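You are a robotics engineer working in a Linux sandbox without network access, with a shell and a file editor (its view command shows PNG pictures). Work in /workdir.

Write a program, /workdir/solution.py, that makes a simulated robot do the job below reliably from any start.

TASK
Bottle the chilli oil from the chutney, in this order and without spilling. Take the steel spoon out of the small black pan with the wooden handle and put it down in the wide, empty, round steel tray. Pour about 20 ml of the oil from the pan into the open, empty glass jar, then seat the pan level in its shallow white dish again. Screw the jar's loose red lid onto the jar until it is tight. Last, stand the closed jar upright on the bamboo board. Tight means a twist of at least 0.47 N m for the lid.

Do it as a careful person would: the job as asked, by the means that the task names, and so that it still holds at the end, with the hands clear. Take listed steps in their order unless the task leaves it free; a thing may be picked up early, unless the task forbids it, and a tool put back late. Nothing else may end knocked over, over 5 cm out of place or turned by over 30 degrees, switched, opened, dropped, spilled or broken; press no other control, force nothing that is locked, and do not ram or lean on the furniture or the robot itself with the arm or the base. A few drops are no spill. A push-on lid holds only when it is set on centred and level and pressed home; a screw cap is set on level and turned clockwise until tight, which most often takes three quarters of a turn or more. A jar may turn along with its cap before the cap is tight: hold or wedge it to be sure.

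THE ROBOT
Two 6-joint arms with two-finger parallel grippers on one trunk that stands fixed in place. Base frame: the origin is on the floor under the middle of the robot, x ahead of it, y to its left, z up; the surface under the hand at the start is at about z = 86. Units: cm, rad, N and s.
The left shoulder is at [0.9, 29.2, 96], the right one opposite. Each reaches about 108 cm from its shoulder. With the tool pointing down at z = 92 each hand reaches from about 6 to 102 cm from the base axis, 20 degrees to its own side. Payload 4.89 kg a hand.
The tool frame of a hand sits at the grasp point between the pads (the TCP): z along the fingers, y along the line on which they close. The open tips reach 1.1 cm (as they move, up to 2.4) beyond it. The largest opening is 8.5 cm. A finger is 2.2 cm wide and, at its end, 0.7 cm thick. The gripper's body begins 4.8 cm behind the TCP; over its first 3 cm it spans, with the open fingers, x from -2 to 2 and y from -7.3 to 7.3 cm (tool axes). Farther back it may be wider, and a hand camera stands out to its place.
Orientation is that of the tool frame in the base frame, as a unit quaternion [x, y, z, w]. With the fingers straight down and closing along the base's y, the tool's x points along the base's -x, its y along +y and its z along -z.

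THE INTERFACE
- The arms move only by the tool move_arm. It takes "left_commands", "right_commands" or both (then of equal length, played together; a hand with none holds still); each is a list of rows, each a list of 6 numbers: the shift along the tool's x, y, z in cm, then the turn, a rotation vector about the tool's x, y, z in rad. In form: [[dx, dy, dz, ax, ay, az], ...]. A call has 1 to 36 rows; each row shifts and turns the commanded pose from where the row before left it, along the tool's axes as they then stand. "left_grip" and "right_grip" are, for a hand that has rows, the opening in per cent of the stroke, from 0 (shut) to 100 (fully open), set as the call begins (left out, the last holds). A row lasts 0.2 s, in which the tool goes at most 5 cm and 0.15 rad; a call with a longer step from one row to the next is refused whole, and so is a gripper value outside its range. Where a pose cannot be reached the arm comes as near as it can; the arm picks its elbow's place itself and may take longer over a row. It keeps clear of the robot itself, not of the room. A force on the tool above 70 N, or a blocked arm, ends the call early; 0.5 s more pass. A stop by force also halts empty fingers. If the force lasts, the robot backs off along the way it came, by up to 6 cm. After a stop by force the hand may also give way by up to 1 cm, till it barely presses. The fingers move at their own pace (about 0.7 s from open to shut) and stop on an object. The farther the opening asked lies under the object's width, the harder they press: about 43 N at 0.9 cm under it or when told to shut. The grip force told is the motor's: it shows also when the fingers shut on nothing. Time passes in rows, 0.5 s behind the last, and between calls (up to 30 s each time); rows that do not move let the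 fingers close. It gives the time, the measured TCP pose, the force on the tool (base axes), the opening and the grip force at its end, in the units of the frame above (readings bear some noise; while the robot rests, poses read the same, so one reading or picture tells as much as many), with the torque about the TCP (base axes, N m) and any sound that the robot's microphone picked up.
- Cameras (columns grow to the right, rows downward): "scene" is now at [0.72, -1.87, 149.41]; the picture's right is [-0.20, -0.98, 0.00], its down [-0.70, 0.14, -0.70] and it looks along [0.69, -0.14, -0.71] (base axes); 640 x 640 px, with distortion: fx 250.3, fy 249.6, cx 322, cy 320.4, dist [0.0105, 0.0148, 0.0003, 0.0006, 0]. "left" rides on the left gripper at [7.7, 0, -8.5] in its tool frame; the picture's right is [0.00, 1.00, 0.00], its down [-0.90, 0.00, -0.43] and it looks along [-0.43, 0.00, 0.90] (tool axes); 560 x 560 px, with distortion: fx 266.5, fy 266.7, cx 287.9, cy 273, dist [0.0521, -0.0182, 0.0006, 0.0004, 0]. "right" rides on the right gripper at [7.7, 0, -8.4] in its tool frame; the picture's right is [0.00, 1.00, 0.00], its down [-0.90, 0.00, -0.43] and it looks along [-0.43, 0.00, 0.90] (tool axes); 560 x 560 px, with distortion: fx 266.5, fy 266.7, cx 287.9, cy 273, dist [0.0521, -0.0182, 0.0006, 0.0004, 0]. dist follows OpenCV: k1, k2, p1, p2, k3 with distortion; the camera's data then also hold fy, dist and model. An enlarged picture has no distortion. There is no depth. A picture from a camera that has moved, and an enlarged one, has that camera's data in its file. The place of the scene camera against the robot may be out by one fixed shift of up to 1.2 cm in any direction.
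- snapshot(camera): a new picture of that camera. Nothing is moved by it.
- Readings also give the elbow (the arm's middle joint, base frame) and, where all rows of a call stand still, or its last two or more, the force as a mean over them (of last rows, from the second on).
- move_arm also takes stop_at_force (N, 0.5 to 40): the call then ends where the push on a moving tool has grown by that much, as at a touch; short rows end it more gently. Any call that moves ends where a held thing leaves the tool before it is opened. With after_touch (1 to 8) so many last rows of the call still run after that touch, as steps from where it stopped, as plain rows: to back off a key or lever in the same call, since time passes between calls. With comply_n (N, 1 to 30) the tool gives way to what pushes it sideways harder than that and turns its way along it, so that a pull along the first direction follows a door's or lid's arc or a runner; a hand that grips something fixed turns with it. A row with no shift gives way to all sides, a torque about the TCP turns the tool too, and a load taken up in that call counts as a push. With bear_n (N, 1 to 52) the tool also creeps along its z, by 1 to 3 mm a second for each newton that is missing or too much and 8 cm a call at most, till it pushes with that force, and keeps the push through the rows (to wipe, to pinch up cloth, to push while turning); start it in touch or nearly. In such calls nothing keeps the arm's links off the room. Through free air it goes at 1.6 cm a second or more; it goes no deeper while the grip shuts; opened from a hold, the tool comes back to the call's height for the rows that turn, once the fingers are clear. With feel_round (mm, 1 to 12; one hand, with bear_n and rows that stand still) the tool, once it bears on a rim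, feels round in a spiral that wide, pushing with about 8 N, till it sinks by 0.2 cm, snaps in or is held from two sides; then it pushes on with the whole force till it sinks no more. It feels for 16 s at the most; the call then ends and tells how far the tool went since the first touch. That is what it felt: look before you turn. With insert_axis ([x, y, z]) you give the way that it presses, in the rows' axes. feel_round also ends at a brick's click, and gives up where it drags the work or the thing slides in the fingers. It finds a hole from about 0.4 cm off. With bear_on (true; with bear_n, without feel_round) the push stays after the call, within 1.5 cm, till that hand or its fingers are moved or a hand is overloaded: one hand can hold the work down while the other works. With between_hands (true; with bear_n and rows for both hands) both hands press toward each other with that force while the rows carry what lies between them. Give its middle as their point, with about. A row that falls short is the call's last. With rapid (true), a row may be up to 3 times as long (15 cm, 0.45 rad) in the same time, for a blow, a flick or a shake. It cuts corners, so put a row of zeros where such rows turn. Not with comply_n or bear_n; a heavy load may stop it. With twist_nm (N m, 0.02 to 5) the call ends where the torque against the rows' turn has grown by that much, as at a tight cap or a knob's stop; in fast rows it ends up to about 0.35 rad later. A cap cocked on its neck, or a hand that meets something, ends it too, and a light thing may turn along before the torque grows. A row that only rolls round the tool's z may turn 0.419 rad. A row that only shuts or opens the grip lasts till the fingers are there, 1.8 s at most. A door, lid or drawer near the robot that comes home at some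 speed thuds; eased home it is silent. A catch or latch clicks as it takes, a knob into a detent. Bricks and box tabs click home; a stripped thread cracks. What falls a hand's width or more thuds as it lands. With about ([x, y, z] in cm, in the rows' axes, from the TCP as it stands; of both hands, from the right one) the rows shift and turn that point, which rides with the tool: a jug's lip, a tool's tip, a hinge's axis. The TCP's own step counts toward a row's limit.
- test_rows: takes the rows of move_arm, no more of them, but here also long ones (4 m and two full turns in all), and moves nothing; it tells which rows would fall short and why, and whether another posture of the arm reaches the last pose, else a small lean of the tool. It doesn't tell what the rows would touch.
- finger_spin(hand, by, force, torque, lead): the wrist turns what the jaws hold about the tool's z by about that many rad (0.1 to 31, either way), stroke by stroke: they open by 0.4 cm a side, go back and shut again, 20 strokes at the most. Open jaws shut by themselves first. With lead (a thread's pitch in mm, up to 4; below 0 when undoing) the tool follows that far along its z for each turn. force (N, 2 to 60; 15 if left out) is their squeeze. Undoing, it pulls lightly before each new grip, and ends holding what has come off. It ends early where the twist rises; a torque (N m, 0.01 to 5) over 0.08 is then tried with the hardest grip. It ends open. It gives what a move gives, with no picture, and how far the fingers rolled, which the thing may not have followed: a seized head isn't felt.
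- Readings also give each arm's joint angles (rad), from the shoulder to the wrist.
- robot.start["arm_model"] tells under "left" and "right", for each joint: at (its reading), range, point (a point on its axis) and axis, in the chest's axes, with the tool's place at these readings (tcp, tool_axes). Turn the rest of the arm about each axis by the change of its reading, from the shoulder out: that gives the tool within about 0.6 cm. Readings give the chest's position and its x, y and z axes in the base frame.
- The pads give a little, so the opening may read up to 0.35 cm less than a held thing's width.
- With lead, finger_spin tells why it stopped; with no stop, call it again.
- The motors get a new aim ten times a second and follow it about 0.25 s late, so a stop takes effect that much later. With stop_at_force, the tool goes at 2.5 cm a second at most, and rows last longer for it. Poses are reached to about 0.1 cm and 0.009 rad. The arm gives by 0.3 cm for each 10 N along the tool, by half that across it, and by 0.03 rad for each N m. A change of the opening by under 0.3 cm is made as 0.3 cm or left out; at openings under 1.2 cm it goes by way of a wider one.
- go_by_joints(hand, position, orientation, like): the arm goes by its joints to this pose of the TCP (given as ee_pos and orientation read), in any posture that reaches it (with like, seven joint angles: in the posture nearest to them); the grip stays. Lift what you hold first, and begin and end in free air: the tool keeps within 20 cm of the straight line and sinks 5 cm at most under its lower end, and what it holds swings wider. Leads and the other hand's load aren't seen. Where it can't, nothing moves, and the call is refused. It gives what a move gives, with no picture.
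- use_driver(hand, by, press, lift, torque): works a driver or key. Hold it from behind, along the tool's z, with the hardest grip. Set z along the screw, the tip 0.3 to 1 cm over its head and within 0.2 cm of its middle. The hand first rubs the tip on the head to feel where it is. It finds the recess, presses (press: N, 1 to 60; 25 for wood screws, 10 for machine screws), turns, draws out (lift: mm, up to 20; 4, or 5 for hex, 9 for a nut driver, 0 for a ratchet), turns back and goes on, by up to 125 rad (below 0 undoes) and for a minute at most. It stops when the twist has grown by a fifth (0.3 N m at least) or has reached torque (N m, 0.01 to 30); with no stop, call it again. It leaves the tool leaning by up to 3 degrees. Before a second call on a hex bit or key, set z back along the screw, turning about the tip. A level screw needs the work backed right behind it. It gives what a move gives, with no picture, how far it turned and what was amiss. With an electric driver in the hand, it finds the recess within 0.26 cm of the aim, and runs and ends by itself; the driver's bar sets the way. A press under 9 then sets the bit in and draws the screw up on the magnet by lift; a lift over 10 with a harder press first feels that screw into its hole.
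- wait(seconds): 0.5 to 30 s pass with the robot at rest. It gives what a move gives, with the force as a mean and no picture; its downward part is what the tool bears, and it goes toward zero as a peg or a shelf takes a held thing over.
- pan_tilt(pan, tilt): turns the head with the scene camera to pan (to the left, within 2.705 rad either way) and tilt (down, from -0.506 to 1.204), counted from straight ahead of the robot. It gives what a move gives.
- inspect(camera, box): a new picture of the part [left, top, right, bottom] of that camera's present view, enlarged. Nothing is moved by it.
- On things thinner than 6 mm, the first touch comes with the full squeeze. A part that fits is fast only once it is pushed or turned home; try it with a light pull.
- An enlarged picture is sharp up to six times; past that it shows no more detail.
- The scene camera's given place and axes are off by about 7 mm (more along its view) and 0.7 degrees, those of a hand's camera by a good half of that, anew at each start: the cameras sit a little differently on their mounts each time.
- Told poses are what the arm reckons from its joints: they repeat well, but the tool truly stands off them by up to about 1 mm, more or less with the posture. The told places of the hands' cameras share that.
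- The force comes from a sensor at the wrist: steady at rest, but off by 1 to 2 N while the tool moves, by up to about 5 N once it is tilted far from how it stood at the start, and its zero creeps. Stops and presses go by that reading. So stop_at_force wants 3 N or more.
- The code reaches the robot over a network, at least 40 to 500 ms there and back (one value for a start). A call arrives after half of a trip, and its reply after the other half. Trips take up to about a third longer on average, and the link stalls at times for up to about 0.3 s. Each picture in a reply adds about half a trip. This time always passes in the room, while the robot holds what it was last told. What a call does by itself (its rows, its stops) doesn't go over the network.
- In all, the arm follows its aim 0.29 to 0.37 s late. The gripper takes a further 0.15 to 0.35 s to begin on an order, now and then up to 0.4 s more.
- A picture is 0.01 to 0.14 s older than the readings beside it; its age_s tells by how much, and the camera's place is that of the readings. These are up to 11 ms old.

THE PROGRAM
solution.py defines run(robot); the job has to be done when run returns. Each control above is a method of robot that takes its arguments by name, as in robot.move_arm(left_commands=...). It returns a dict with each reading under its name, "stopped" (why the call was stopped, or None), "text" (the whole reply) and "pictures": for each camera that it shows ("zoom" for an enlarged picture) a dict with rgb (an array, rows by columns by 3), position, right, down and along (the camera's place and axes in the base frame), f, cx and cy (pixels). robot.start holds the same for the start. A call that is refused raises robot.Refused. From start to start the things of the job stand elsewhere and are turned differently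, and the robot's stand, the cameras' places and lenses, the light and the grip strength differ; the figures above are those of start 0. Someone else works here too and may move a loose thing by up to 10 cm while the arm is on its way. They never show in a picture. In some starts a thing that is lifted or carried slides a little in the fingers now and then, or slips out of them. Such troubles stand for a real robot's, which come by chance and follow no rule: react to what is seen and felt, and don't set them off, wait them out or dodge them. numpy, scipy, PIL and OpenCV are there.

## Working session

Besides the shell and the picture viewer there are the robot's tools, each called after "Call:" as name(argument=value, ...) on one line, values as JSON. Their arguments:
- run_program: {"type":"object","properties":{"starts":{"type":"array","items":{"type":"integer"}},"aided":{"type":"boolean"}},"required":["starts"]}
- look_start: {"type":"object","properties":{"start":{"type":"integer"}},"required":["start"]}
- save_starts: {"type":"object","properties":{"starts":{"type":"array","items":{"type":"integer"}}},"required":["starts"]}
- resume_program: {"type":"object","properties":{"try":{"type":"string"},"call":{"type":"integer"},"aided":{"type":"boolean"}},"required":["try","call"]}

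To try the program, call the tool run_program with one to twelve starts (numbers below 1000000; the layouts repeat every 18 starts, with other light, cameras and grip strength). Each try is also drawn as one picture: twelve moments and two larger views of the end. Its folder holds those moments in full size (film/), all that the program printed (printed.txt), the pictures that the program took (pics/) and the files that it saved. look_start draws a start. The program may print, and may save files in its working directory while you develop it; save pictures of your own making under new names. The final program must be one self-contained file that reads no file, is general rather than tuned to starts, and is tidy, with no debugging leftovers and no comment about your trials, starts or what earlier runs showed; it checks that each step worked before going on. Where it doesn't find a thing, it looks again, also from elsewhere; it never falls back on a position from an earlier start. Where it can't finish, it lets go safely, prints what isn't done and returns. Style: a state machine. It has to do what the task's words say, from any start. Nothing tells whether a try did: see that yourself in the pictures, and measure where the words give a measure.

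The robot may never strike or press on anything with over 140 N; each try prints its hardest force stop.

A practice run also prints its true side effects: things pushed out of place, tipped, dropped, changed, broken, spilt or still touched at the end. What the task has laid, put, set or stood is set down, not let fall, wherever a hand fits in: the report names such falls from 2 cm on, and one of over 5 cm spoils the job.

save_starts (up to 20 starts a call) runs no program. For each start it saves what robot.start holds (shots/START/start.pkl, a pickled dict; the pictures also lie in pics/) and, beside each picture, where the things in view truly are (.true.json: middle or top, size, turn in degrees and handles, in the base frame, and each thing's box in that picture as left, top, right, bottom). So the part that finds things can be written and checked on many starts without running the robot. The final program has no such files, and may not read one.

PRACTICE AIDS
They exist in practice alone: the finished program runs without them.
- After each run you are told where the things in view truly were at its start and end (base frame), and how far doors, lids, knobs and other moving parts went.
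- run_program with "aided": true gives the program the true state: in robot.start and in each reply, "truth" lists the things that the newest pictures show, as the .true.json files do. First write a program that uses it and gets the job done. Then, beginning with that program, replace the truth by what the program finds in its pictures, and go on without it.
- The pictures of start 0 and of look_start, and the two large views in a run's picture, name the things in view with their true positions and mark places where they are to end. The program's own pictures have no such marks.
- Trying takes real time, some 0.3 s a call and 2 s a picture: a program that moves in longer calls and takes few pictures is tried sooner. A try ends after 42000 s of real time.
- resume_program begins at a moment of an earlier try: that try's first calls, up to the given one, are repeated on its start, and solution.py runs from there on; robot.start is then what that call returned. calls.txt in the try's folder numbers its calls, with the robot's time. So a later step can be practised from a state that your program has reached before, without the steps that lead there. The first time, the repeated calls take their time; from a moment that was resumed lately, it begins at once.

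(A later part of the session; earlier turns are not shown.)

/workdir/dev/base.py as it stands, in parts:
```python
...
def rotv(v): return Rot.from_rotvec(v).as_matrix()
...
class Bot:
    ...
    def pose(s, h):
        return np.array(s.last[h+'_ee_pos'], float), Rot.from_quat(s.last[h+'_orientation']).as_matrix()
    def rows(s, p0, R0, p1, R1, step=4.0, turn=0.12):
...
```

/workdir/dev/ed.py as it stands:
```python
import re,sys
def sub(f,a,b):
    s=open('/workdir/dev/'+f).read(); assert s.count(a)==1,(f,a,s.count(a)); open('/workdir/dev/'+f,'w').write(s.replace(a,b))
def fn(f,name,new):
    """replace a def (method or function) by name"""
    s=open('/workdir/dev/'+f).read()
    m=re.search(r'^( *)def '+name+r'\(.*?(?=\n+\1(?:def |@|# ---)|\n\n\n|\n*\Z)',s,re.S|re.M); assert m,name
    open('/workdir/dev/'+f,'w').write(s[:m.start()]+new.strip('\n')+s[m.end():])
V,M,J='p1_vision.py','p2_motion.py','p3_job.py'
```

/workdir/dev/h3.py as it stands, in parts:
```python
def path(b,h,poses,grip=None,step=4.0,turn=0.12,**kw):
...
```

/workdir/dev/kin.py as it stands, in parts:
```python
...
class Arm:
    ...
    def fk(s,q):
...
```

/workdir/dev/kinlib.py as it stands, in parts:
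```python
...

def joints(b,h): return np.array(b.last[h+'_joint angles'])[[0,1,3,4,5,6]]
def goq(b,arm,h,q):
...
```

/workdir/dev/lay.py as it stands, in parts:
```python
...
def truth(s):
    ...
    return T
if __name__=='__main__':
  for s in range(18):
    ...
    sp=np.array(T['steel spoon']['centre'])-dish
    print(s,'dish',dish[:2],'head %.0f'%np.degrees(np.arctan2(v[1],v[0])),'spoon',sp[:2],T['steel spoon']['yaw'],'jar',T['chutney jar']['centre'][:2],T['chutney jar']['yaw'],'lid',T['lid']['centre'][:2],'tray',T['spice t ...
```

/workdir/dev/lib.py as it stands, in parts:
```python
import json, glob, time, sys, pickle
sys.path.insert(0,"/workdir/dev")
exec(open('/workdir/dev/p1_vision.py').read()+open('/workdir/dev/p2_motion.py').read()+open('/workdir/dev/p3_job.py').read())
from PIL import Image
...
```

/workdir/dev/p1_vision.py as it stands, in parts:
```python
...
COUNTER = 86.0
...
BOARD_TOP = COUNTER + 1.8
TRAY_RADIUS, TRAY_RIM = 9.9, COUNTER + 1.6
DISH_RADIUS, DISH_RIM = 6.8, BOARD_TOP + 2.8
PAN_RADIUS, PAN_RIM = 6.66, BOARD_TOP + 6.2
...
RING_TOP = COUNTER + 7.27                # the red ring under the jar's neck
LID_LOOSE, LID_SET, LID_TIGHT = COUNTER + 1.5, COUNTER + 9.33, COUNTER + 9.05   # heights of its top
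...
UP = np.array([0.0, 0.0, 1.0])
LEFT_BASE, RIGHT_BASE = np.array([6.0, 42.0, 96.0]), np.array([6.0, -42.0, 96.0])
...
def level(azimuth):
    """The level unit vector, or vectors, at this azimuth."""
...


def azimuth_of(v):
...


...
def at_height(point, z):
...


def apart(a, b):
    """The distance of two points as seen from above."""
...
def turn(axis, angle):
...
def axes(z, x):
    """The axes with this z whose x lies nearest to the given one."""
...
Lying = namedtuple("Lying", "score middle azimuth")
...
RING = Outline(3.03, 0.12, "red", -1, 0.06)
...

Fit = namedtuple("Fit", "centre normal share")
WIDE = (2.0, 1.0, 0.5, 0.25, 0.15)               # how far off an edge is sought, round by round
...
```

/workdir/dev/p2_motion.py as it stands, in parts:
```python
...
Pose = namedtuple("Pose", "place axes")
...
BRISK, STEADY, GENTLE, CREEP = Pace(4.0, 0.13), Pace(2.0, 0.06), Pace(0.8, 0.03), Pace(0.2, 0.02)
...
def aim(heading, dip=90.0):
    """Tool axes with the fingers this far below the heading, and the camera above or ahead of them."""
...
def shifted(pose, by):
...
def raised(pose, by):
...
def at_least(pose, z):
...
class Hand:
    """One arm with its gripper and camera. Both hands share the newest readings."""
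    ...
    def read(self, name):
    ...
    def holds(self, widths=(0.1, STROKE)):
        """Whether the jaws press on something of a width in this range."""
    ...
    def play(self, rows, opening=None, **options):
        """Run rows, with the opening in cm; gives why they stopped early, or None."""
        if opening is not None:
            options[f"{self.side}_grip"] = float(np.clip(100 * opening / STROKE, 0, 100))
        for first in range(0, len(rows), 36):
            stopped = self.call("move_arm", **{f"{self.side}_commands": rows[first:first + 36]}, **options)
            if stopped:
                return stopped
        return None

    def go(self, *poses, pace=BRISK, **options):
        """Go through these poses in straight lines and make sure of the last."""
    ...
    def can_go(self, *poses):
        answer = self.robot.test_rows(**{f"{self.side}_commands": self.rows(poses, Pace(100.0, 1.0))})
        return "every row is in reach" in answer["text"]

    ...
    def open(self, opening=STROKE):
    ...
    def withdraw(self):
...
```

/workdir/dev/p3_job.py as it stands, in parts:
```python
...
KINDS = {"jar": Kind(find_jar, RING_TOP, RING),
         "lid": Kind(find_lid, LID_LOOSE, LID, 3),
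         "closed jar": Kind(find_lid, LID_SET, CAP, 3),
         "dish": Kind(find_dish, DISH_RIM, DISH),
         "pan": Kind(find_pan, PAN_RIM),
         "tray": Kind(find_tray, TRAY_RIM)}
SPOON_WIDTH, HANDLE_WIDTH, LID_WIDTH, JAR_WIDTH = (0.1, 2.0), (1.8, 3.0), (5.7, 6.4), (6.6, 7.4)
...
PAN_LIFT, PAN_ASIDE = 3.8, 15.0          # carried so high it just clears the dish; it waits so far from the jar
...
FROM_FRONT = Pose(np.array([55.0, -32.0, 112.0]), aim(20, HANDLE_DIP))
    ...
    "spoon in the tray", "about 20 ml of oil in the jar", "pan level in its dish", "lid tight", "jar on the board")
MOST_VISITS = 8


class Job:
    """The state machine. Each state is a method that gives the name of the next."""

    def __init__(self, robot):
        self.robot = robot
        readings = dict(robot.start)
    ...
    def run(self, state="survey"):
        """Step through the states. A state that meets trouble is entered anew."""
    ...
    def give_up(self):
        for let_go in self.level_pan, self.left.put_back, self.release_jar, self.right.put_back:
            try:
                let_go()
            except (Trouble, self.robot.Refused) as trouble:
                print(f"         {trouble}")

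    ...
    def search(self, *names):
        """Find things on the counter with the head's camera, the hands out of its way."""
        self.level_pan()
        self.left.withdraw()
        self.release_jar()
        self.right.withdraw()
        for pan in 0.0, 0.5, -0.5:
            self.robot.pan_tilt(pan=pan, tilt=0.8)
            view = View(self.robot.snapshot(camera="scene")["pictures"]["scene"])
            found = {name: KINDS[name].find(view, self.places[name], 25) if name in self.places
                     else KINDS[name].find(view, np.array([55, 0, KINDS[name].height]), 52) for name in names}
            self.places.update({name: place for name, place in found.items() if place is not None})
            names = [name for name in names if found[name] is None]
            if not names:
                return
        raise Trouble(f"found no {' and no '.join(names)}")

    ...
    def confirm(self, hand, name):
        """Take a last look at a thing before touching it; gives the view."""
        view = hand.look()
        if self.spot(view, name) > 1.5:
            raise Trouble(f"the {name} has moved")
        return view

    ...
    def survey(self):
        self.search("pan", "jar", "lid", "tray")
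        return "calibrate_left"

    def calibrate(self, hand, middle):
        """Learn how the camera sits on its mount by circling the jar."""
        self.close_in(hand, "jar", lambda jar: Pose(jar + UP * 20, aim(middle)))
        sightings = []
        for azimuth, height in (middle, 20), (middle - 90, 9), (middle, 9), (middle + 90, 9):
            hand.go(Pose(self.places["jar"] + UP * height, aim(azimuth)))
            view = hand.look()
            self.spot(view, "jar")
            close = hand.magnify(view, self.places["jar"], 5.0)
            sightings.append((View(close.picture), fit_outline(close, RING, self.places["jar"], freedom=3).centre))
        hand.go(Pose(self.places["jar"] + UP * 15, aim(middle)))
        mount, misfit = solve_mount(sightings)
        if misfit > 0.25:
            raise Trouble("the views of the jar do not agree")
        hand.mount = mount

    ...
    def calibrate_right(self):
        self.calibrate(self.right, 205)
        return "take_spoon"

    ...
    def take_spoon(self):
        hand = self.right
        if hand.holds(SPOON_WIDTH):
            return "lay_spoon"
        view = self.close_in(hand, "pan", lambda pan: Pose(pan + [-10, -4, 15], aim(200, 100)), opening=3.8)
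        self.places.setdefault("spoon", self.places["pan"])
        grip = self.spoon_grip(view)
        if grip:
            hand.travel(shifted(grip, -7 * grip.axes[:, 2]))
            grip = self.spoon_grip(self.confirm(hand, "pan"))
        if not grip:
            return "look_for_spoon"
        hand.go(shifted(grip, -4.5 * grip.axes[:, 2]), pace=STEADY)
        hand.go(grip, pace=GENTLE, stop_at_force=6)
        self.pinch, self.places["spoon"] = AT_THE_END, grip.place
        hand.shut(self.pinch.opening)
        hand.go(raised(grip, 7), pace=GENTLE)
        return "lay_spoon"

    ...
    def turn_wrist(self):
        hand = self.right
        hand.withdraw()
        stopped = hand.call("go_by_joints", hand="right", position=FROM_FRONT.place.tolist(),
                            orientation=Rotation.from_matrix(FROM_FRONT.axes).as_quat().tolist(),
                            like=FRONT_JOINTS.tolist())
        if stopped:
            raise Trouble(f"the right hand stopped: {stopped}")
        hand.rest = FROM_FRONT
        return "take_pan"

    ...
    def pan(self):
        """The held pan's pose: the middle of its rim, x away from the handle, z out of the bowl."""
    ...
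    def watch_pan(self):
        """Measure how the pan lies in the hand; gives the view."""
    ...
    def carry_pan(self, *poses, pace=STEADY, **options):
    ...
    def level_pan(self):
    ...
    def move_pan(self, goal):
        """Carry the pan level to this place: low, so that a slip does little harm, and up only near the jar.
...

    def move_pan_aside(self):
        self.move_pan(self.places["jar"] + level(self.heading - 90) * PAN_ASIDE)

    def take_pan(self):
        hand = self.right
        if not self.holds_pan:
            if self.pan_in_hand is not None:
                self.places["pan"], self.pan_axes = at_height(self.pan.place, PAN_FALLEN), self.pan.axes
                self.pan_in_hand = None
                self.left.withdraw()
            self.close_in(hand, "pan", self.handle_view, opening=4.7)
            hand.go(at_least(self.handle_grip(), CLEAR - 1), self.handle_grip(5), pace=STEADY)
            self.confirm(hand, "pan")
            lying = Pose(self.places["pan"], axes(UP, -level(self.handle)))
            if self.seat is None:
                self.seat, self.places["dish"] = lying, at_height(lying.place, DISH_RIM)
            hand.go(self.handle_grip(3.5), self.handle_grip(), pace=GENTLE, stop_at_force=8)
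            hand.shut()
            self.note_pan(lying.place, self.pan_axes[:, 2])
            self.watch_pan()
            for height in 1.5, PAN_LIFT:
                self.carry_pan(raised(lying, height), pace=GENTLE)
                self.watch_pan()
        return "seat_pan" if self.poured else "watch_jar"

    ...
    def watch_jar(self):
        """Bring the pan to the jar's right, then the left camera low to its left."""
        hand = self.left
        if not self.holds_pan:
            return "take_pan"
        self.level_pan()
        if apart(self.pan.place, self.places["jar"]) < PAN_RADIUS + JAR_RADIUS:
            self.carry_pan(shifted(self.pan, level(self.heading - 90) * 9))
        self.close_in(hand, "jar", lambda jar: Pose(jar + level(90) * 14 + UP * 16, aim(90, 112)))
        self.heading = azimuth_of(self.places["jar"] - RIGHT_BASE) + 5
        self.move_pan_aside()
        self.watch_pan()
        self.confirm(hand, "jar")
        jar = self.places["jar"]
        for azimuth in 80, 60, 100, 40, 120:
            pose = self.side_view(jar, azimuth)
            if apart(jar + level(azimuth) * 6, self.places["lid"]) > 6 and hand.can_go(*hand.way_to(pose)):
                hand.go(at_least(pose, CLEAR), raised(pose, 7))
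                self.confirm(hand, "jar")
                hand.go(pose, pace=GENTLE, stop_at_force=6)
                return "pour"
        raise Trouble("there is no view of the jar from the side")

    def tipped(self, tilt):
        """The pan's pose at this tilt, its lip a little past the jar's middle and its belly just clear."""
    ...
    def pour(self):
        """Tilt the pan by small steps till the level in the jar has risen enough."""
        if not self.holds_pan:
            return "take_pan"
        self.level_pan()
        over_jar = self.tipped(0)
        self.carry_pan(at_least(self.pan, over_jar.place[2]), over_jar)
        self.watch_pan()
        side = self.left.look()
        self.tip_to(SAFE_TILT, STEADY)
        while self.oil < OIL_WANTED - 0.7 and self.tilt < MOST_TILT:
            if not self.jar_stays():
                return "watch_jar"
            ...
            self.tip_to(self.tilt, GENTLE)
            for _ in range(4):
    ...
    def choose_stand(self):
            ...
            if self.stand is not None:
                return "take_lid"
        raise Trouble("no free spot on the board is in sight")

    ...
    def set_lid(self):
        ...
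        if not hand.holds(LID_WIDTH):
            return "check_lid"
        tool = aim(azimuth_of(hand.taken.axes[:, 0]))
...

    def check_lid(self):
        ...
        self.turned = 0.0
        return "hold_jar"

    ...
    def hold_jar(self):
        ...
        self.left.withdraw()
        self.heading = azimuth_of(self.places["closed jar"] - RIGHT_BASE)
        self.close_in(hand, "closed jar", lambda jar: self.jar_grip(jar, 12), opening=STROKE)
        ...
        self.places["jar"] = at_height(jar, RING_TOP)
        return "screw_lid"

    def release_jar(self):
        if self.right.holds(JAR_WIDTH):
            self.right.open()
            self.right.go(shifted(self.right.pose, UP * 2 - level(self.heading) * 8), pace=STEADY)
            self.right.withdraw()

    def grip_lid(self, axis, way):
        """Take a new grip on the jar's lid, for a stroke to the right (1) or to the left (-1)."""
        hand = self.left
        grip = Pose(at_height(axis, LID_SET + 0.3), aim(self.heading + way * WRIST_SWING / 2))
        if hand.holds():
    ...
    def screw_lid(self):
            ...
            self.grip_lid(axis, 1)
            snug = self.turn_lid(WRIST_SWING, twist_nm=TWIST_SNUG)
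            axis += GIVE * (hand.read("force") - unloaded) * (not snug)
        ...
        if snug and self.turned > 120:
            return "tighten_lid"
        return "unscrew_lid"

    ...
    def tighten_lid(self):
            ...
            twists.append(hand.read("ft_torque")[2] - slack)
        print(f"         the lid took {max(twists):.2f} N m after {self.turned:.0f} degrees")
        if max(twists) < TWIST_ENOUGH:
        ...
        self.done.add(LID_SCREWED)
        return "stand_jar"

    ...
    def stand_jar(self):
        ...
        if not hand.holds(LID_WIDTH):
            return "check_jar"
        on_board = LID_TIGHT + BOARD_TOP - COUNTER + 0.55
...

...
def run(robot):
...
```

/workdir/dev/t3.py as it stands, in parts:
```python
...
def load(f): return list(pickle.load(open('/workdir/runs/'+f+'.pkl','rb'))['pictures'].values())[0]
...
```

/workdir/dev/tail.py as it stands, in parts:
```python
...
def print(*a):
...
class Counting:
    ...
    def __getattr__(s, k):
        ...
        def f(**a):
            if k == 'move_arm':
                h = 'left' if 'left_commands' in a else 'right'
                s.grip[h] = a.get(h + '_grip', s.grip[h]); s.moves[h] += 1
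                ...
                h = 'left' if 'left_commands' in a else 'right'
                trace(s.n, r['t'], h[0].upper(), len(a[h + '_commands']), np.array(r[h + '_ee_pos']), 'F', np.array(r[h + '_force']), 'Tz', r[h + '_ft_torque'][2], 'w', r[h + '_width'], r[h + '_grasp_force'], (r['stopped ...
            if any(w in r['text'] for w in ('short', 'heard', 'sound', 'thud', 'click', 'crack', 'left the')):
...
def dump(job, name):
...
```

```bash
cd /workdir/dev; cat > mock.py <<'E'
"""Kinematic dry run of the job with true perception: clearances and reach for a moved jar."""
import sys, pickle, io, contextlib, os
os.environ['OMP_NUM_THREADS']=os.environ['OPENBLAS_NUM_THREADS']='1'
sys.path.insert(0,'/workdir/dev')
src=sys.argv[1] if len(sys.argv)>1 and sys.argv[1].endswith('.py') else None
exec(open(src).read() if src else ''.join(open('/workdir/dev/'+f).read() for f in ('p1_vision.py','p2_motion.py','p3_job.py')))
from lay import truth
import kin
def rodr(a,t):
    K=np.array([[0,-a[2],a[1]],[a[2],0,-a[0]],[-a[1],a[0],0]]); return np.eye(3)+np.sin(t)*K+(1-np.cos(t))*K@K
kin.rotv=lambda v: rodr(v/(np.linalg.norm(v)+1e-12),np.linalg.norm(v))
ARM={'left':kin.L,'right':kin.Rr}
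def ik(a,p,R,q):
    q=q.copy()
    for _ in range(12):
        p0,R0,P,A=a.fk(q); D=R@R0.T
        e=np.r_[p-p0,10*np.array([D[2,1]-D[1,2],D[0,2]-D[2,0],D[1,0]-D[0,1]])]
        if np.linalg.norm(e)<0.15: return q,bool((q>a.rng[:,0]).all() and (q<a.rng[:,1]).all()),P
        J=np.vstack([np.cross(A,p0-P).T,20*A.T]); d=np.linalg.solve(J.T@J+0.05*np.eye(6),J.T@e)
        q=q+d*min(1,0.4/np.abs(d).max())
    return q,False,P
def shape(w):
    S=[]
    for s in 1,-1:
        for z in 0.9,-0.5,-2: 
            for x in -.55,.55: S.append((x,s*(w/2+.4),z,.6))
        for t in .33,.66,1: S.append((0,s*((w/2+.5)*(1-t)+t*(3.9+w*.22)),-2-3.6*t,1.5))
        S+= [(0,s*4.3,-7.5,1.8),(0,s*2.5,-7.2,2.1),(-4.0,s*.8,-9.6,1.3),(-4.0,s*.8,-11.2,1.3)]
    S+=[(0,0,-7.4,2.1),(8.1,0,-10,2.0),(5,0,-11,1.3)]+[(0,0,z,3.9) for z in (-11,-13,-15,-17.5,-20)]+[(0,0,-24.2,5.5),(0,0,-27,5.0)]
    return np.array(S)
class Refused(Exception): pass
class Mock:
    Refused=Refused
    def __init__(s,layout,event,to):
        T=truth(layout); d=pickle.load(open(f'/workdir/shots/{layout}/start.pkl','rb'))
        s.dish=np.array(T['dish']['top'])
        s.true={'pan':at_height(s.dish,PAN_RIM),'dish':at_height(s.dish,DISH_RIM),'jar':at_height(T['chutney jar']['centre'],RING_TOP),'lid':at_height(T['lid']['centre'],LID_LOOSE),'tray':at_height(T['spice tin lid']['centre'],TRAY_RIM)}
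        s.pose={h:Pose(np.array(d[h+'_ee_pos']),Rotation.from_quat(d[h+'_orientation']).as_matrix()) for h in ARM}
        s.q={h:np.array(d[h+'_joint angles'])[[0,1,3,4,5,6]] for h in ARM}; s.P={h:ARM[h].fk(s.q[h])[2] for h in ARM}
        s.w={h:8.5 for h in ARM}; s.f={h:0 for h in ARM}; s.event,s.to=event,to; s.state=''; s.least={}; s.t=0; s.count=Counter(); s.job=None
        s.start=s.reply()
    def reply(s,stopped=None,text=''):
        r={'t':s.t,'stopped':stopped,'text':text}
        for h in ARM: r.update({h+'_ee_pos':s.pose[h].place,h+'_orientation':Rotation.from_matrix(s.pose[h].axes).as_quat(),h+'_width':s.w[h],h+'_grasp_force':s.f[h],h+'_force':np.zeros(3),h+'_ft_torque':np.array([0,0,max(0,(s.job.turned-245)*.045) if s.job and s.f['left'] else 0])})
        return r
    def balls(s,h,arm=True):
        S=shape(s.w[h]); B=np.c_[s.pose[h].place+S[:,:3]@s.pose[h].axes.T,S[:,3]]
        if h=='right' and s.job and s.job.holds_pan:
            p=s.job.pan; ring=[(r*np.cos(a),r*np.sin(a),-z,.3) for r,z in((6.5,.2),(6.1,1.5),(5.2,3),(4,4.3)) for a in np.arange(0,6.28,.3)]+[(-x,0,-.45,1.2) for x in range(8,22,2)]
            ring=np.array(ring); B=np.r_[B,np.c_[p.place+ring[:,:3]@p.axes.T,ring[:,3]]]
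        if arm:
            P=s.P[h]; w2=s.pose[h].place-24.2*s.pose[h].axes[:,2]
            a=P[3]; line=lambda u,v,r,n: np.c_[np.linspace(u,v,n),np.full(n,r)]
            B=np.r_[B,line(w2,P[4],5,4),line(P[4],a,5.5,4),line(a,P[2]+(a-P[2])@ARM[h].fk(s.q[h])[3][2]*ARM[h].fk(s.q[h])[3][2],4.8,10)]
        return B
    def note(s,k,v):
        k=(k,s.state); s.least[k]=min(s.least.get(k,99),v)
    def measure(s,h):
        A,B=s.balls('left'),s.balls('right')
        s.note('arms',(np.linalg.norm(A[:,None,:3]-B[:,:3],axis=-1)-A[:,3,None]-B[:,3]).min())
        X=A if h=='left' else B
        if h=='left' and s.state in('set_lid','screw_lid','tighten_lid','stand_jar','check_jar') or h=='right' and s.state in('hold_jar',) or s.state=='stand_jar' and s.count[s.state,h]<3: pass
        elif s.state!='check_jar':
            r=np.linalg.norm(X[:,:2]-s.true['jar'][:2],axis=1)
            s.note('jar '+h,min((np.hypot(np.maximum(r-R,0),np.maximum(X[:,2]-z,0))-X[:,3]).min() for R,z in((3.6,92.3),(3.0,94.8))))
        if s.state in('take_lid','set_lid','check_lid','hold_jar','screw_lid','tighten_lid','stand_jar','check_jar'):
            H=np.array([np.r_[s.true['pan']+level(208)*x-UP*.45,1.2] for x in np.arange(7,21,1.3)]+[np.r_[s.true['pan']+level(a)*6.6,.3] for a in range(0,360,20)])
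            s.note('pan '+h,(np.linalg.norm(X[:,None,:3]-H[:,:3],axis=-1)-X[:,3,None]-H[:,3]).min())
        off=(X[:,:3]-s.dish-[-1.1,3.2,0])@turn(UP,-4); over=(np.abs(off[:,0])<15.5)&(np.abs(off[:,1])<23)
        if s.state!='lay_spoon': s.note('floor '+h,(X[:,2]-X[:,3]-np.where(over,BOARD_TOP,COUNTER)).min())
    def walk(s,h,rows,real,stop=None):
        pose,q=s.pose[h],s.q[h]
        for row in rows:
            n=int(max(np.linalg.norm(row[:3])/4.1,np.linalg.norm(row[3:])/.15))+1; a=pose
            for i in range(1,n+1):
                pose=Pose(a.place+a.axes@np.array(row[:3])*i/n,a.axes@kin.rotv(np.array(row[3:])*i/n))
                q,ok,P=ik(ARM[h],*pose,q)
                if not ok: return False
                if real: s.pose[h],s.q[h],s.P[h]=pose,q,P; s.t+=.2; s.measure(h)
        return True
    def move_arm(s,**a):
        h='left' if 'left_commands' in a else 'right'; s.count[s.state,h]+=1
        if h+'_grip' in a:
            w=a[h+'_grip']*.085
            thing={'take_spoon':1.2,'take_pan':2.3,'take_lid':6,'screw_lid':6,'tighten_lid':6,'hold_jar':7}.get(s.state,0)
            if w<1 and thing: s.w[h],s.f[h]=thing,40
            else: s.w[h],s.f[h]=w,0
        rows=a[h+'_commands']; stopped=None
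        if 'twist_nm' in a:
            n=int(np.ceil((250-s.job.turned)/np.degrees(rows[0][5])))
            if n<len(rows): rows,stopped=rows[:n],'twist'
        if not s.walk(h,rows,True): s.note('short '+h,-9)
        if s.event==(s.state,h,s.count[s.state,h]): s.true['jar']=at_height(s.to,RING_TOP)
        return s.reply(stopped)
    def test_rows(s,**a):
        h='left' if 'left_commands' in a else 'right'
        return s.reply(text='every row is in reach' if s.walk(h,a[h+'_commands'],False) else 'short')
    def wait(s,seconds): return s.reply()
    def go_by_joints(s,hand,position,orientation,like):
        R=Rotation.from_quat(orientation).as_matrix(); q,ok=ARM[hand].ik(np.array(position),R,np.array(like)[[0,1,3,4,5,6]]); assert ok
        s.pose[hand],s.q[hand],s.P[hand]=Pose(np.array(position),R),q,ARM[hand].fk(q)[2]; return s.reply()
    def pan_tilt(s,**a): pass
    def snapshot(s,camera): return {'pictures':{camera:None}}
class View:
    def __init__(s,*a): s.picture=None
Fit=namedtuple('Fit','centre normal share'); Lying=namedtuple('Lying','score')
W=None
def where(n): return at_height(W.true['jar'],LID_SET) if n=='closed jar' else W.true[n]
for n in KINDS: KINDS[n]=KINDS[n]._replace(find=lambda v,near,reach,n=n: where(n).copy() if apart(near,where(n))<reach else None)
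def fit_outline(view,outline,near,normal=UP,freedom=2,spans=None):
    if outline is RING: return Fit(W.true['jar'].copy(),UP,float(apart(near,W.true['jar'])<2))
    return Fit(np.array(near),UP if not W.job.holds_pan else normal,1.0)
find_handle=lambda *a: level(208.5); find_spoke=lambda *a:(275.,0,2); solve_mount=lambda s:(np.zeros(6),0); shows_hollow=lambda *a:False
find_lying_spoon=lambda *a:Lying(1); find_lid=lambda v,near,r: where('closed jar'); find_stand=lambda *a: at_height(W.dish+[-8,19,0],BOARD_TOP)
oil_in_jar=lambda *a: max(0,(W.job.tilt-43)*1.3); Hand.magnify=lambda *a: View()
def lower(h,depth,force):
    d={'lay_spoon':4.6,'seat_pan':2,'set_lid':1.5}.get(W.state,depth-1); h.play(h.rows([raised(h.pose,-d)],GENTLE))
    if W.state=='stand_jar': W.true['jar']=at_height(h.pose.place,RING_TOP)
    return True
Hand.lower=lower
_step=Job.step
def step(job,state):
    W.state=state
    if state=='check_jar': KINDS['closed jar']=KINDS['closed jar']._replace(find=lambda v,near,r: at_height(W.true['jar'],LID_TIGHT+1.8))
    else: KINDS['closed jar']=KINDS['closed jar']._replace(find=lambda v,near,r: where('closed jar'))
    return _step(job,state)
Job.step=step
def dry(case):
    global W
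    W=Mock(*case); W.job=Job(W); out=io.StringIO()
    with contextlib.redirect_stdout(out): W.job.run()
    return case,out.getvalue(),W.least
def free(layout,p):
    T=truth(layout); dish=np.array(T['dish']['top']); off=(np.r_[p,0]-dish-[-1.1,3.2,0])@turn(UP,-4)
    h=np.clip((np.r_[p,0]-dish)@level(208),0,21.4)
    return (p[0]>dish[0]-46.7+3 and np.hypot(max(abs(off[0])-15.5,0),max(abs(off[1])-23,0))>3.7 and apart(p,T['spice tin lid']['centre'])>13.7
            and apart(p,T['lid']['centre'])>7 and apart(p,dish+level(208)*h)>4.6)
EVENTS={'early':('calibrate_left','left',2),'look':('watch_jar','left',2),'down':('watch_jar','left',3),'lid':('set_lid','left',1)}
def cases(names,step=45,layouts=range(18)):
    for l in layouts:
        j=np.array(truth(l)['chutney jar']['centre'][:2])
        for k,n in enumerate(names):
            for a in np.arange(0,360,step)+(l*17+k*23)%step:
                for d in 10,6:
                    p=(j+level(a)[:2]*d).round(1)
                    if free(l,p): yield l,EVENTS[n],p; break
LIM={'arms':1.0,'jar':0.3,'pan':0.3,'floor':0.3,'short':0}
def report(case,text,least):
    bad={f'{k[0]}@{k[1]}':round(float(v),1) for k,v in least.items() if v<LIM[k[0].split()[0]]}
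    notes=sorted({l.strip() for l in text.split('\n') if l.startswith('      ') and 'ml of' not in l and 'lid took' not in l and 'has moved' not in l and 'do not agree' not in l})
    if bad or notes or 'is done' not in text: print(case[0],case[1] and case[1][0]+str(case[1][2]),case[2],bad,notes,'' if 'is done' in text else 'NOT DONE',flush=True)
if __name__=='__main__':
    import multiprocessing as mp, time
    names=sys.argv[-1].split(',')
    todo=[(l,None,None) for l in range(18)] if names==['plain'] else list(cases(names)); t=time.time(); res=[]
    with mp.Pool(2) as pool:
        for r in pool.imap(dry,todo): report(*r); res.append(r)
    pickle.dump(res,open(f'/tmp/mock_{sys.argv[-1]}.pkl','wb'))
    worst={}
    for c,_,least in res:
        for k,v in least.items(): worst[k]=min(worst.get(k,99),v)
    print(len(todo),'cases',round(time.time()-t),'s; arms:',{k[1]:round(float(v),1) for k,v in worst.items() if k[0]=='arms'})
E
cat > /tmp/a.py <<'E'
import sys; sys.path.insert(0,'/workdir/dev'); sys.argv=['x']
import mock,time,numpy as np
t=time.time()
r=mock.dry((15,mock.EVENTS['look'],np.array([48.4,-16.])))
print(r[1]); mock.report(*r); print(time.time()-t)
E
python3 /tmp/a.py
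```

```text
    0 s  survey
    3 s  calibrate_left
   20 s  calibrate_right
   32 s  take_spoon
   41 s  lay_spoon
   51 s  turn_wrist
   54 s  take_pan
   60 s  watch_jar
         the jar has moved
   67 s  watch_jar
   73 s  pour
         19 ml of oil are in the jar
   86 s  seat_pan
   97 s  check_pan
  101 s  choose_stand
  104 s  take_lid
  108 s  set_lid
  115 s  check_lid
  116 s  hold_jar
  124 s  screw_lid
  154 s  tighten_lid
         the lid took 0.72 N m after 270 degrees
  157 s  stand_jar
  166 s  check_jar
The job is done.

15 watch_jar2 [ 48.4 -16. ] {'arms@stand_jar': -0.6} [] 
1.4404597282409668
```

```bash
cd /workdir/dev; python3 mock.py plain; python3 mock.py early,look,down,lid | cut -c1-260
```

```text
18 cases 13 s; arms: {'survey': 14.6, 'calibrate_left': 11.4, 'calibrate_right': 10.9, 'take_spoon': 11.8, 'lay_spoon': 47.9, 'turn_wrist': 47.8, 'take_pan': 40.4, 'watch_jar': 7.9, 'pour': 5.9, 'seat_pan': 6.8, 'check_pan': 40.4, 'choose_stand': 35.8, 'take_lid': 35.6, 'set_lid': 13.1, 'check_lid': 11.8, 'hold_jar': 12.6, 'screw_lid': 1.5, 'tighten_lid': 1.6, 'stand_jar': 1.3, 'check_jar': 30.7}
0 calibrate_left2 [ 49.7 -13.8] {'arms@stand_jar': 0.3} [] 
0 watch_jar2 [ 53.1 -16. ] {'arms@stand_jar': 0.5} [] 
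0 watch_jar3 [56.6  3.3] {'jar left@watch_jar': -0.6} [] 
0 watch_jar3 [ 49.9 -13.9] {'arms@stand_jar': 0.3} [] 
0 set_lid1 [ 53.2 -16. ] {'arms@stand_jar': 0.5} [] 
1 watch_jar3 [64.  13.7] {'jar left@watch_jar': -0.6} [] 
1 watch_jar3 [56.4 14.3] {'jar left@watch_jar': -0.6} [] 
1 watch_jar3 [62.6 -4.7] {'jar right@pour': -0.3} [] 
2 calibrate_left2 [ 51.1 -13.5] {'arms@stand_jar': 0.6} [] 
2 calibrate_left2 [ 55. -16.] {'arms@stand_jar': 0.9} [] 
2 watch_jar2 [ 46.3 -12.2] {'arms@stand_jar': 0.3} [] 
2 watch_jar2 [ 52.8 -15.1] {'arms@stand_jar': 0.7} [] 
2 watch_jar2 [ 58.2 -19.9] {'jar right@watch_jar': -0.3, 'arms@stand_jar': 0.9} [] 
2 watch_jar3 [50.4 -1.9] {'jar left@watch_jar': -0.6} [] 
2 watch_jar3 [ 51.2 -13.5] {'arms@stand_jar': 0.6} [] 
2 watch_jar3 [ 55.1 -16. ] {'arms@stand_jar': 1.0} [] 
2 set_lid1 [ 46.4 -12.3] {'arms@stand_jar': 0.3} [] 
2 set_lid1 [ 52.9 -15.2] {'arms@stand_jar': 0.7} [] 
3 calibrate_left2 [ 43.3 -10.7] {'arms@stand_jar': 0.4} [] 
3 calibrate_left2 [ 50.6 -12.8] {'arms@stand_jar': 0.8} [] 
3 watch_jar2 [ 46.8 -12.5] {'arms@stand_jar': 0.3} [] 
3 watch_jar2 [ 54.4 -11.6] {'jar right@watch_jar': -0.3} [] 
3 watch_jar2 [59.2 -5.7] {'jar right@watch_jar': -0.3} [] 
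3 watch_jar3 [55.8  5. ] {'jar left@watch_jar': -0.6} [] 
3 watch_jar3 [48.4  7. ] {'jar left@watch_jar': -0.6} [] 
3 watch_jar3 [ 43.4 -10.8] {'arms@stand_jar': 0.4} [] 
3 watch_jar3 [ 50.8 -12.8] {'arms@stand_jar': 0.8} [] 
3 watch_jar3 [57.5 -9.1] {'jar right@pour': -0.3} [] 
3 set_lid1 [ 47.  -12.6] {'arms@stand_jar': 0.3} [] 
4 watch_jar2 [49.3  4.8] {'jar right@watch_jar': -0.1} [] 
4 watch_jar2 [46.5 -2.3] {'jar right@watch_jar': -0.3} [] 
4 watch_jar3 [42.9 13.9] {'jar left@watch_jar': -0.6} [] 
4 watch_jar3 [48.6  1. ] {'jar right@pour': -0.3} [] 
5 watch_jar2 [49.6 13.6] {'jar right@watch_jar': -0.3} [] 
5 watch_jar3 [41.4 28.1] {'jar left@watch_jar': 0.0} [] 
5 watch_jar3 [47.3 10.6] {'jar right@pour': -0.3} [] 
6 calibrate_left2 [66.7 15.7] {} ['the right hand cannot reach there'] NOT DONE
6 watch_jar3 [66.6 15.8] {'jar left@watch_jar': -0.6} [] 
6 watch_jar3 [59.1 17. ] {'jar left@watch_jar': -0.6} [] 
7 watch_jar2 [44.   4.2] {'jar right@watch_jar': 0.2} [] 
7 watch_jar3 [42.8  8. ] {'jar left@watch_jar': 0.2} [] 
7 watch_jar3 [36.7 12.7] {'jar left@watch_jar': 0.2} [] 
7 watch_jar3 [43.8  0.4] {'jar right@pour': -0.3} [] 
8 calibrate_left2 [58.7 -9.1] {'jar right@take_pan': 0.2, 'jar right@seat_pan': 0.2} [] 
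8 calibrate_left2 [42.7 -9.4] {'arms@stand_jar': 0.8} [] 
8 calibrate_left2 [ 44.5 -13.6] {'arms@stand_jar': -0.3} [] 
8 watch_jar2 [ 39.6 -13.4] {'short right@pour': -9.0} ['the right hand cannot reach there', 'the right hand fell short'] NOT DONE
8 watch_jar2 [ 58.  -12.9] {'jar right@watch_jar': -0.3} [] 
8 watch_jar3 [58.7 -9. ] {'jar right@seat_pan': 0.2} [] 
8 watch_jar3 [55.5 -2. ] {'jar left@watch_jar': -0.6} [] 
8 watch_jar3 [48.4  0.7] {'jar left@watch_jar': -0.6} [] 
8 watch_jar3 [42.7 -9.5] {'arms@stand_jar': 0.7} [] 
8 watch_jar3 [ 44.6 -13.7] {'arms@stand_jar': -0.4} [] 
8 watch_jar3 [ 56.  -16.1] {'jar right@pour': -0.3} [] 
8 set_lid1 [ 39.6 -13.5] {'short right@stand_jar': -9.0} ['the right hand fell short'] 
9 watch_jar2 [40.8  8.6] {'jar right@watch_jar': -0.3} [] 
9 watch_jar2 [44.2 15.4] {'jar right@watch_jar': -0.3} ['there is no view of the jar from the side'] NOT DONE
9 watch_jar3 [38.6 25.1] {'jar left@watch_jar': -0.6} [] 
9 watch_jar3 [43.2 11.7] {'jar right@pour': -0.3} [] 
10 calibrate_left2 [ 51.7 -12.7] {'arms@stand_jar': 1.0} [] 
10 calibrate_left2 [ 59.1 -11.1] {'jar right@take_pan': 0.2, 'jar right@seat_pan': 0.2} [] 
10 watch_jar2 [ 48.1 -11.4] {'arms@stand_jar': 0.9} [] 
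10 watch_jar2 [ 55.6 -12.6] {'jar right@watch_jar': 0.0} [] 
10 watch_jar3 [61.5  3. ] {'jar left@watch_jar': -0.6} [] 
10 watch_jar3 [47.5  5.2] {'jar left@watch_jar': -0.5} [] 
10 watch_jar3 [ 51.8 -12.8] {'arms@stand_jar': 1.0} [] 
10 set_lid1 [ 48.2 -11.5] {'arms@stand_jar': 0.9} [] 
11 watch_jar2 [48.8  0.9] {'jar right@watch_jar': -0.3} [] 
11 watch_jar2 [53.5  7. ] {'jar right@watch_jar': -0.3} [] 
11 watch_jar3 [49.8 17.6] {'jar left@watch_jar': -0.6} [] 
11 watch_jar3 [51.8  3.6] {'jar right@pour': -0.3} [] 
12 watch_jar2 [46.6 13.7] {'jar right@watch_jar': -0.3} [] 
12 watch_jar2 [43.9  6.6] {'jar right@watch_jar': -0.3} [] 
12 watch_jar3 [40.  22.8] {'jar left@watch_jar': -0.6} [] 
12 watch_jar3 [46. 10.] {'jar right@pour': -0.3} [] 
13 calibrate_left2 [ 38.1 -11.1] {'short right@stand_jar': -9.0} ['the right hand fell short'] 
13 calibrate_left2 [ 44.9 -14.5] {'arms@stand_jar': -0.6} [] 
13 watch_jar2 [36.1 -7.8] {'arms@stand_jar': 0.9} [] 
13 watch_jar2 [ 41.2 -13.5] {'arms@stand_jar': -0.6} [] 
13 watch_jar2 [ 48.9 -14. ] {'jar right@watch_jar': -0.3, 'arms@stand_jar': 0.1} [] 
13 watch_jar2 [54.6 -8.9] {'jar right@watch_jar': -0.3} [] 
13 watch_jar3 [53.   2.2] {'jar left@watch_jar': -0.6} [] 
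13 watch_jar3 [46.1  5.5] {'jar left@watch_jar': -0.2} [] 
13 watch_jar3 [ 38.2 -11.2] {'short right@stand_jar': -9.0} ['the right hand fell short'] 
13 watch_jar3 [ 45.1 -14.5] {'arms@stand_jar': -0.6} [] 
13 watch_jar3 [ 52.3 -11.9] {'jar right@pour': -0.3} [] 
13 set_lid1 [36.2 -7.9] {'arms@stand_jar': 0.9} [] 
13 set_lid1 [ 41.4 -13.6] {'arms@stand_jar': -0.6} [] 
13 set_lid1 [ 49.  -13.9] {'arms@stand_jar': 0.2} [] 
14 watch_jar2 [55.6 19.1] {} ['there is no view of the jar from the side'] NOT DONE
14 watch_jar2 [59.9  1.1] {'jar right@watch_jar': -0.3} [] 
14 watch_jar2 [63.9  7.6] {'jar right@watch_jar': -0.3} [] 
14 watch_jar3 [59.2 17.8] {'jar left@watch_jar': -0.6} [] 
14 watch_jar3 [51.6 18.9] {'jar left@watch_jar': -0.6} [] 
14 watch_jar3 [62.6  4. ] {'jar right@pour': -0.3} [] 
15 calibrate_left2 [ 44.5 -13. ] {'arms@stand_jar': -0.1} [] 
15 calibrate_left2 [ 50.6 -17.7] {'arms@stand_jar': -0.6} [] 
15 watch_jar2 [43.3 -9.4] {'arms@stand_jar': 0.8} [] 
15 watch_jar2 [ 47.2 -16. ] {'arms@stand_jar': -0.7} [] 
15 watch_jar2 [ 54.6 -17.9] {'jar right@watch_jar': 0.2, 'arms@stand_jar': 0.3} [] 
15 watch_jar3 [48.   0.6] {'jar left@watch_jar': -0.6} [] 
15 watch_jar3 [ 44.6 -13.2] {'arms@stand_jar': -0.2} [] 
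15 watch_jar3 [ 50.8 -17.7] {'arms@stand_jar': -0.5} [] 
15 watch_jar3 [ 58.4 -16.6] {'jar right@pour': -0.3} [] 
15 set_lid1 [43.3 -9.6] {'arms@stand_jar': 0.8} [] 
15 set_lid1 [ 47.3 -16.1] {'arms@stand_jar': -0.8} [] 
15 set_lid1 [ 54.8 -17.9] {'arms@stand_jar': 0.4} [] 
16 watch_jar2 [49.  -4.9] {'jar right@watch_jar': -0.3} [] 
16 watch_jar3 [46.3  5.9] {'jar left@watch_jar': -0.6} [] 
16 watch_jar3 [39.1  8.5] {'jar left@watch_jar': -0.6} [] 
17 calibrate_left2 [ 40.7 -10.8] {'arms@stand_jar': 0.2} [] 
17 calibrate_left2 [ 47.6 -12.9] {'arms@stand_jar': 0.4} [] 
17 calibrate_left2 [ 53.5 -17. ] {'arms@stand_jar': 0.2} [] 
17 watch_jar2 [ 42.8 -14.2] {'arms@stand_jar': -0.5} [] 
17 watch_jar2 [ 49.9 -13.5] {'arms@stand_jar': 0.4} [] 
17 watch_jar2 [ 56.9 -14.9] {'jar right@watch_jar': -0.3} [] 
17 watch_jar3 [54.4  1.6] {'jar left@watch_jar': -0.6} [] 
17 watch_jar3 [46.8  1.9] {'jar left@watch_jar': -0.6} [] 
17 watch_jar3 [ 40.8 -10.9] {'arms@stand_jar': 0.1} [] 
17 watch_jar3 [ 47.7 -12.9] {'arms@stand_jar': 0.4} [] 
17 watch_jar3 [ 53.6 -16.9] {'jar right@pour': -0.3, 'arms@stand_jar': 0.3} [] 
17 watch_jar3 [ 59.3 -11.7] {'jar right@pour': -0.3, 'jar right@seat_pan': 0.3} [] 
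17 set_lid1 [ 42.9 -14.3] {'arms@stand_jar': -0.6} [] 
17 set_lid1 [ 50.  -13.5] {'arms@stand_jar': 0.4} [] 
453 cases 324 s; arms: {'survey': 14.6, 'calibrate_left': 4.9, 'calibrate_right': 2.3, 'take_spoon': 2.9, 'lay_spoon': 47.9, 'turn_wrist': 47.8, 'take_pan': 40.4, 'watch_jar': 2.5, 'pour': 3.5, 'seat_pan': 2.5, 'check_pan': 40.4, 'choose_stand': 35.8, 'take_li
```

```bash
cd /workdir/dev; cat > /tmp/e.py <<'E'
exec(open('/workdir/dev/ed.py').read())
fn(J,'release_jar','''
    def release_jar(self):
        """Back off the jar and step aside before rising, since the left hand may be on the lid."""
        hand = self.right
        if hand.holds(JAR_WIDTH):
            hand.open()
            behind = shifted(hand.pose, UP * 2 - level(self.heading) * 8)
            hand.go(behind, shifted(behind, UP * 3 + level(self.heading - 90) * 14), pace=STEADY)
            hand.withdraw()
''')
sub(J,"        hand.rest = FROM_FRONT\n","        hand.rest = shifted(FROM_FRONT, level(-90) * 10)\n")
sub(J,'''self.heading = azimuth_of(self.places["jar"] - RIGHT_BASE) + 5''','''self.heading = heading_to(self.places["jar"]) + 5''')
sub(J,'''self.heading = azimuth_of(self.places["closed jar"] - RIGHT_BASE)''','''self.heading = heading_to(self.places["closed jar"])''')
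sub(J,'''MOST_VISITS = 8

''','''MOST_VISITS = 8


def heading_to(jar):
    """The right hand's heading at the jar: straight from its base, or from the side where that would cramp the arm."""
    return azimuth_of(jar - RIGHT_BASE) + np.interp(apart(jar, RIGHT_BASE), [42, 52], [20, 0])

''')
fn(J,'move_pan_aside','''
    def move_pan_aside(self):
        """Hold the pan to the jar's right, higher than the jar."""
        over_jar = self.tipped(0)
        aside = at_height(self.places["jar"] + level(self.heading - 90) * PAN_ASIDE, over_jar.place[2])
        self.level_pan()
        if self.pan.place[2] < aside[2] - 1.5:
            self.move_pan(aside)
        self.carry_pan(Pose(aside, over_jar.axes))
''')
sub(J,'''        over_jar = self.tipped(0)
        self.carry_pan(at_least(self.pan, over_jar.place[2]), over_jar)
        self.watch_pan()
''','''        self.carry_pan(self.tipped(0))
        self.watch_pan()
''')
sub(J,"for azimuth in 80, 60, 100, 40, 120:","for azimuth in 80, 60, 100, 40, 120, 135, 25:")
E
python3 /tmp/e.py && cat > /tmp/a.py <<'E'
import sys; sys.path.insert(0,'/workdir/dev'); sys.argv=['x']
import mock,time,numpy as np
for c in (6,'early',(66.7,15.7)),(8,'look',(39.6,-13.4)),(9,'look',(44.2,15.4)),(14,'look',(55.6,19.1)),(15,'look',(48.4,-16)):
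    r=mock.dry((c[0],mock.EVENTS[c[1]],np.array(c[2]))); print(c); mock.report(*r)
    if 'is done' not in r[1]: print(r[1][-420:])
    print({k[1]:round(float(v),1) for k,v in r[2].items() if k[0]=='arms' and v<6})
from mock import *
q0=np.array([0.154,-.209,1.426,1.218,1.571,.154])
for h in 20,15,9:
  for az in 205,115,295:
    far=[d for d in range(70,95) if ARM['right'].ik(RIGHT_BASE*[1,1,0]+level(43)*d+UP*(RING_TOP+h),aim(az),q0+[.6,.8,-.7,0,0,0],60)[1]]
    print(h,az,max(far))
E
python3 /tmp/a.py; grep -n "def oil_in_jar" -A28 p1_vision.py; grep -n "def solve_mount" -A22 p1_vision.py
```

```text
(6, 'early', (66.7, 15.7))
6 calibrate_left2 [66.7 15.7] {} ['the right hand cannot reach there'] NOT DONE
   the right hand cannot reach there
   20 s  calibrate_right
         the right hand cannot reach there
   20 s  calibrate_right
         the right hand cannot reach there
   20 s  calibrate_right
         the right hand cannot reach there
   20 s  calibrate_right
         the right hand cannot reach there
Not done: spoon in the tray; about 20 ml of oil in the jar; pan level in its dish; lid tight; jar on the board

{}
(8, 'look', (39.6, -13.4))
8 watch_jar2 [ 39.6 -13.4] {'short right@pour': -9.0} ['the right hand fell short'] NOT DONE
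        the right hand fell short
   91 s  pour
         the right hand fell short
  100 s  pour
         the right hand fell short
  109 s  pour
         the right hand fell short
  119 s  pour
         the right hand fell short
  129 s  pour
         the right hand fell short
  138 s  pour
         the right hand fell short
Not done: about 20 ml of oil in the jar; pan level in its dish; lid tight; jar on the board

{'pour': 3.4}
(9, 'look', (44.2, 15.4))
{'screw_lid': 1.5, 'tighten_lid': 1.6, 'stand_jar': 1.8}
(14, 'look', (55.6, 19.1))
{'screw_lid': 1.5, 'tighten_lid': 1.6, 'stand_jar': 1.8}
(15, 'look', (48.4, -16))
{'screw_lid': 1.5, 'tighten_lid': 1.6, 'stand_jar': 1.8}
20 205 81
20 115 81
20 295 81
15 205 84
15 115 84
15 295 84
9 205 86
9 115 86
9 295 86
324:def oil_in_jar(view, jar):
325-    """Millilitres of oil, from the dark band on the jar's near wall; a puddle counts as PUDDLE."""
326-    step = 0.02
327-    bearings = azimuth_of(view.place - jar) + np.arange(-45, 46, 3)
328-    heights = np.arange(-0.6, 1.7, step)
329-    wall = at_height(jar, OIL_FLOOR) + OIL_RADIUS * level(bearings)[:, None] + UP * heights[:, None]
330-    shade = np.median(view.sample(view.rgb[..., 1], wall, 0.01), axis=0)
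331-    shade /= np.median(shade[:15])
332-    dark = shade < 0.47
333-    if shade.min() > 0.4 or not dark[heights < 0.4].any():
334-        return PUDDLE if np.sort(shade)[10] < 0.75 else 0.0
335-    bottom = dark.argmax()
336-    top = bottom + np.r_[dark[bottom:], False].argmin()
337-    return max((top - bottom) * step * np.pi * OIL_RADIUS ** 2, PUDDLE)
338-
339-
340-Outline = namedtuple("Outline", "radius height image outward least")
341-RING = Outline(3.03, 0.12, "red", -1, 0.06)
342-LID = Outline(3.02, 1.4, "red", -1, 0.06)
343-PAN = Outline(PAN_RADIUS, 0.0, "light", 1, 0.08)
344-CAP = Outline(3.0, 2.1, "scarlet", -1, 0.04)     # the lid on the jar, down to the ring
345-DISH = Outline(DISH_RADIUS, 0.0, "white", -1, 0.06)
346-
347-Fit = namedtuple("Fit", "centre normal share")
348-WIDE = (2.0, 1.0, 0.5, 0.25, 0.15)               # how far off an edge is sought, round by round
349-USUAL, NARROW = WIDE[1:], WIDE[2:]
350-
351-
352-def fit_outline(view, outline, centre, normal=UP, freedom=2, spans=USUAL):
386:def solve_mount(sightings):
387-    """A hand camera's shift and turn on its mount, from where it saw the jar's ring from several sides.
388-
389-    Each sighting is a view and the ring's middle as found in it. Also gives the worst misfit.
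390-    """
391-    guess = np.mean([centre for _, centre in sightings], axis=0)
392-
393-    def misfits(x):
394-        ring = at_height(guess + np.r_[x[7:], 0], RING_TOP)
395-        seen = [(view, (centre - view.place) @ view.axes * (1 + x[6])) for view, centre in sightings]
396-        return np.concatenate([view.place + view.axes @ (x[:3] + ray + np.cross(x[3:6], ray)) - ring
397-                               for view, ray in seen])
398-
399-    likely = np.array([0.3, 0.3, 0.3, 0.006, 0.006, 0.006, 0.004])
400-    x = least_squares(lambda x: np.r_[misfits(x) / 0.04, x[:7] / likely], np.zeros(9)).x
401-    return x[:6], np.abs(misfits(x)).max()
```

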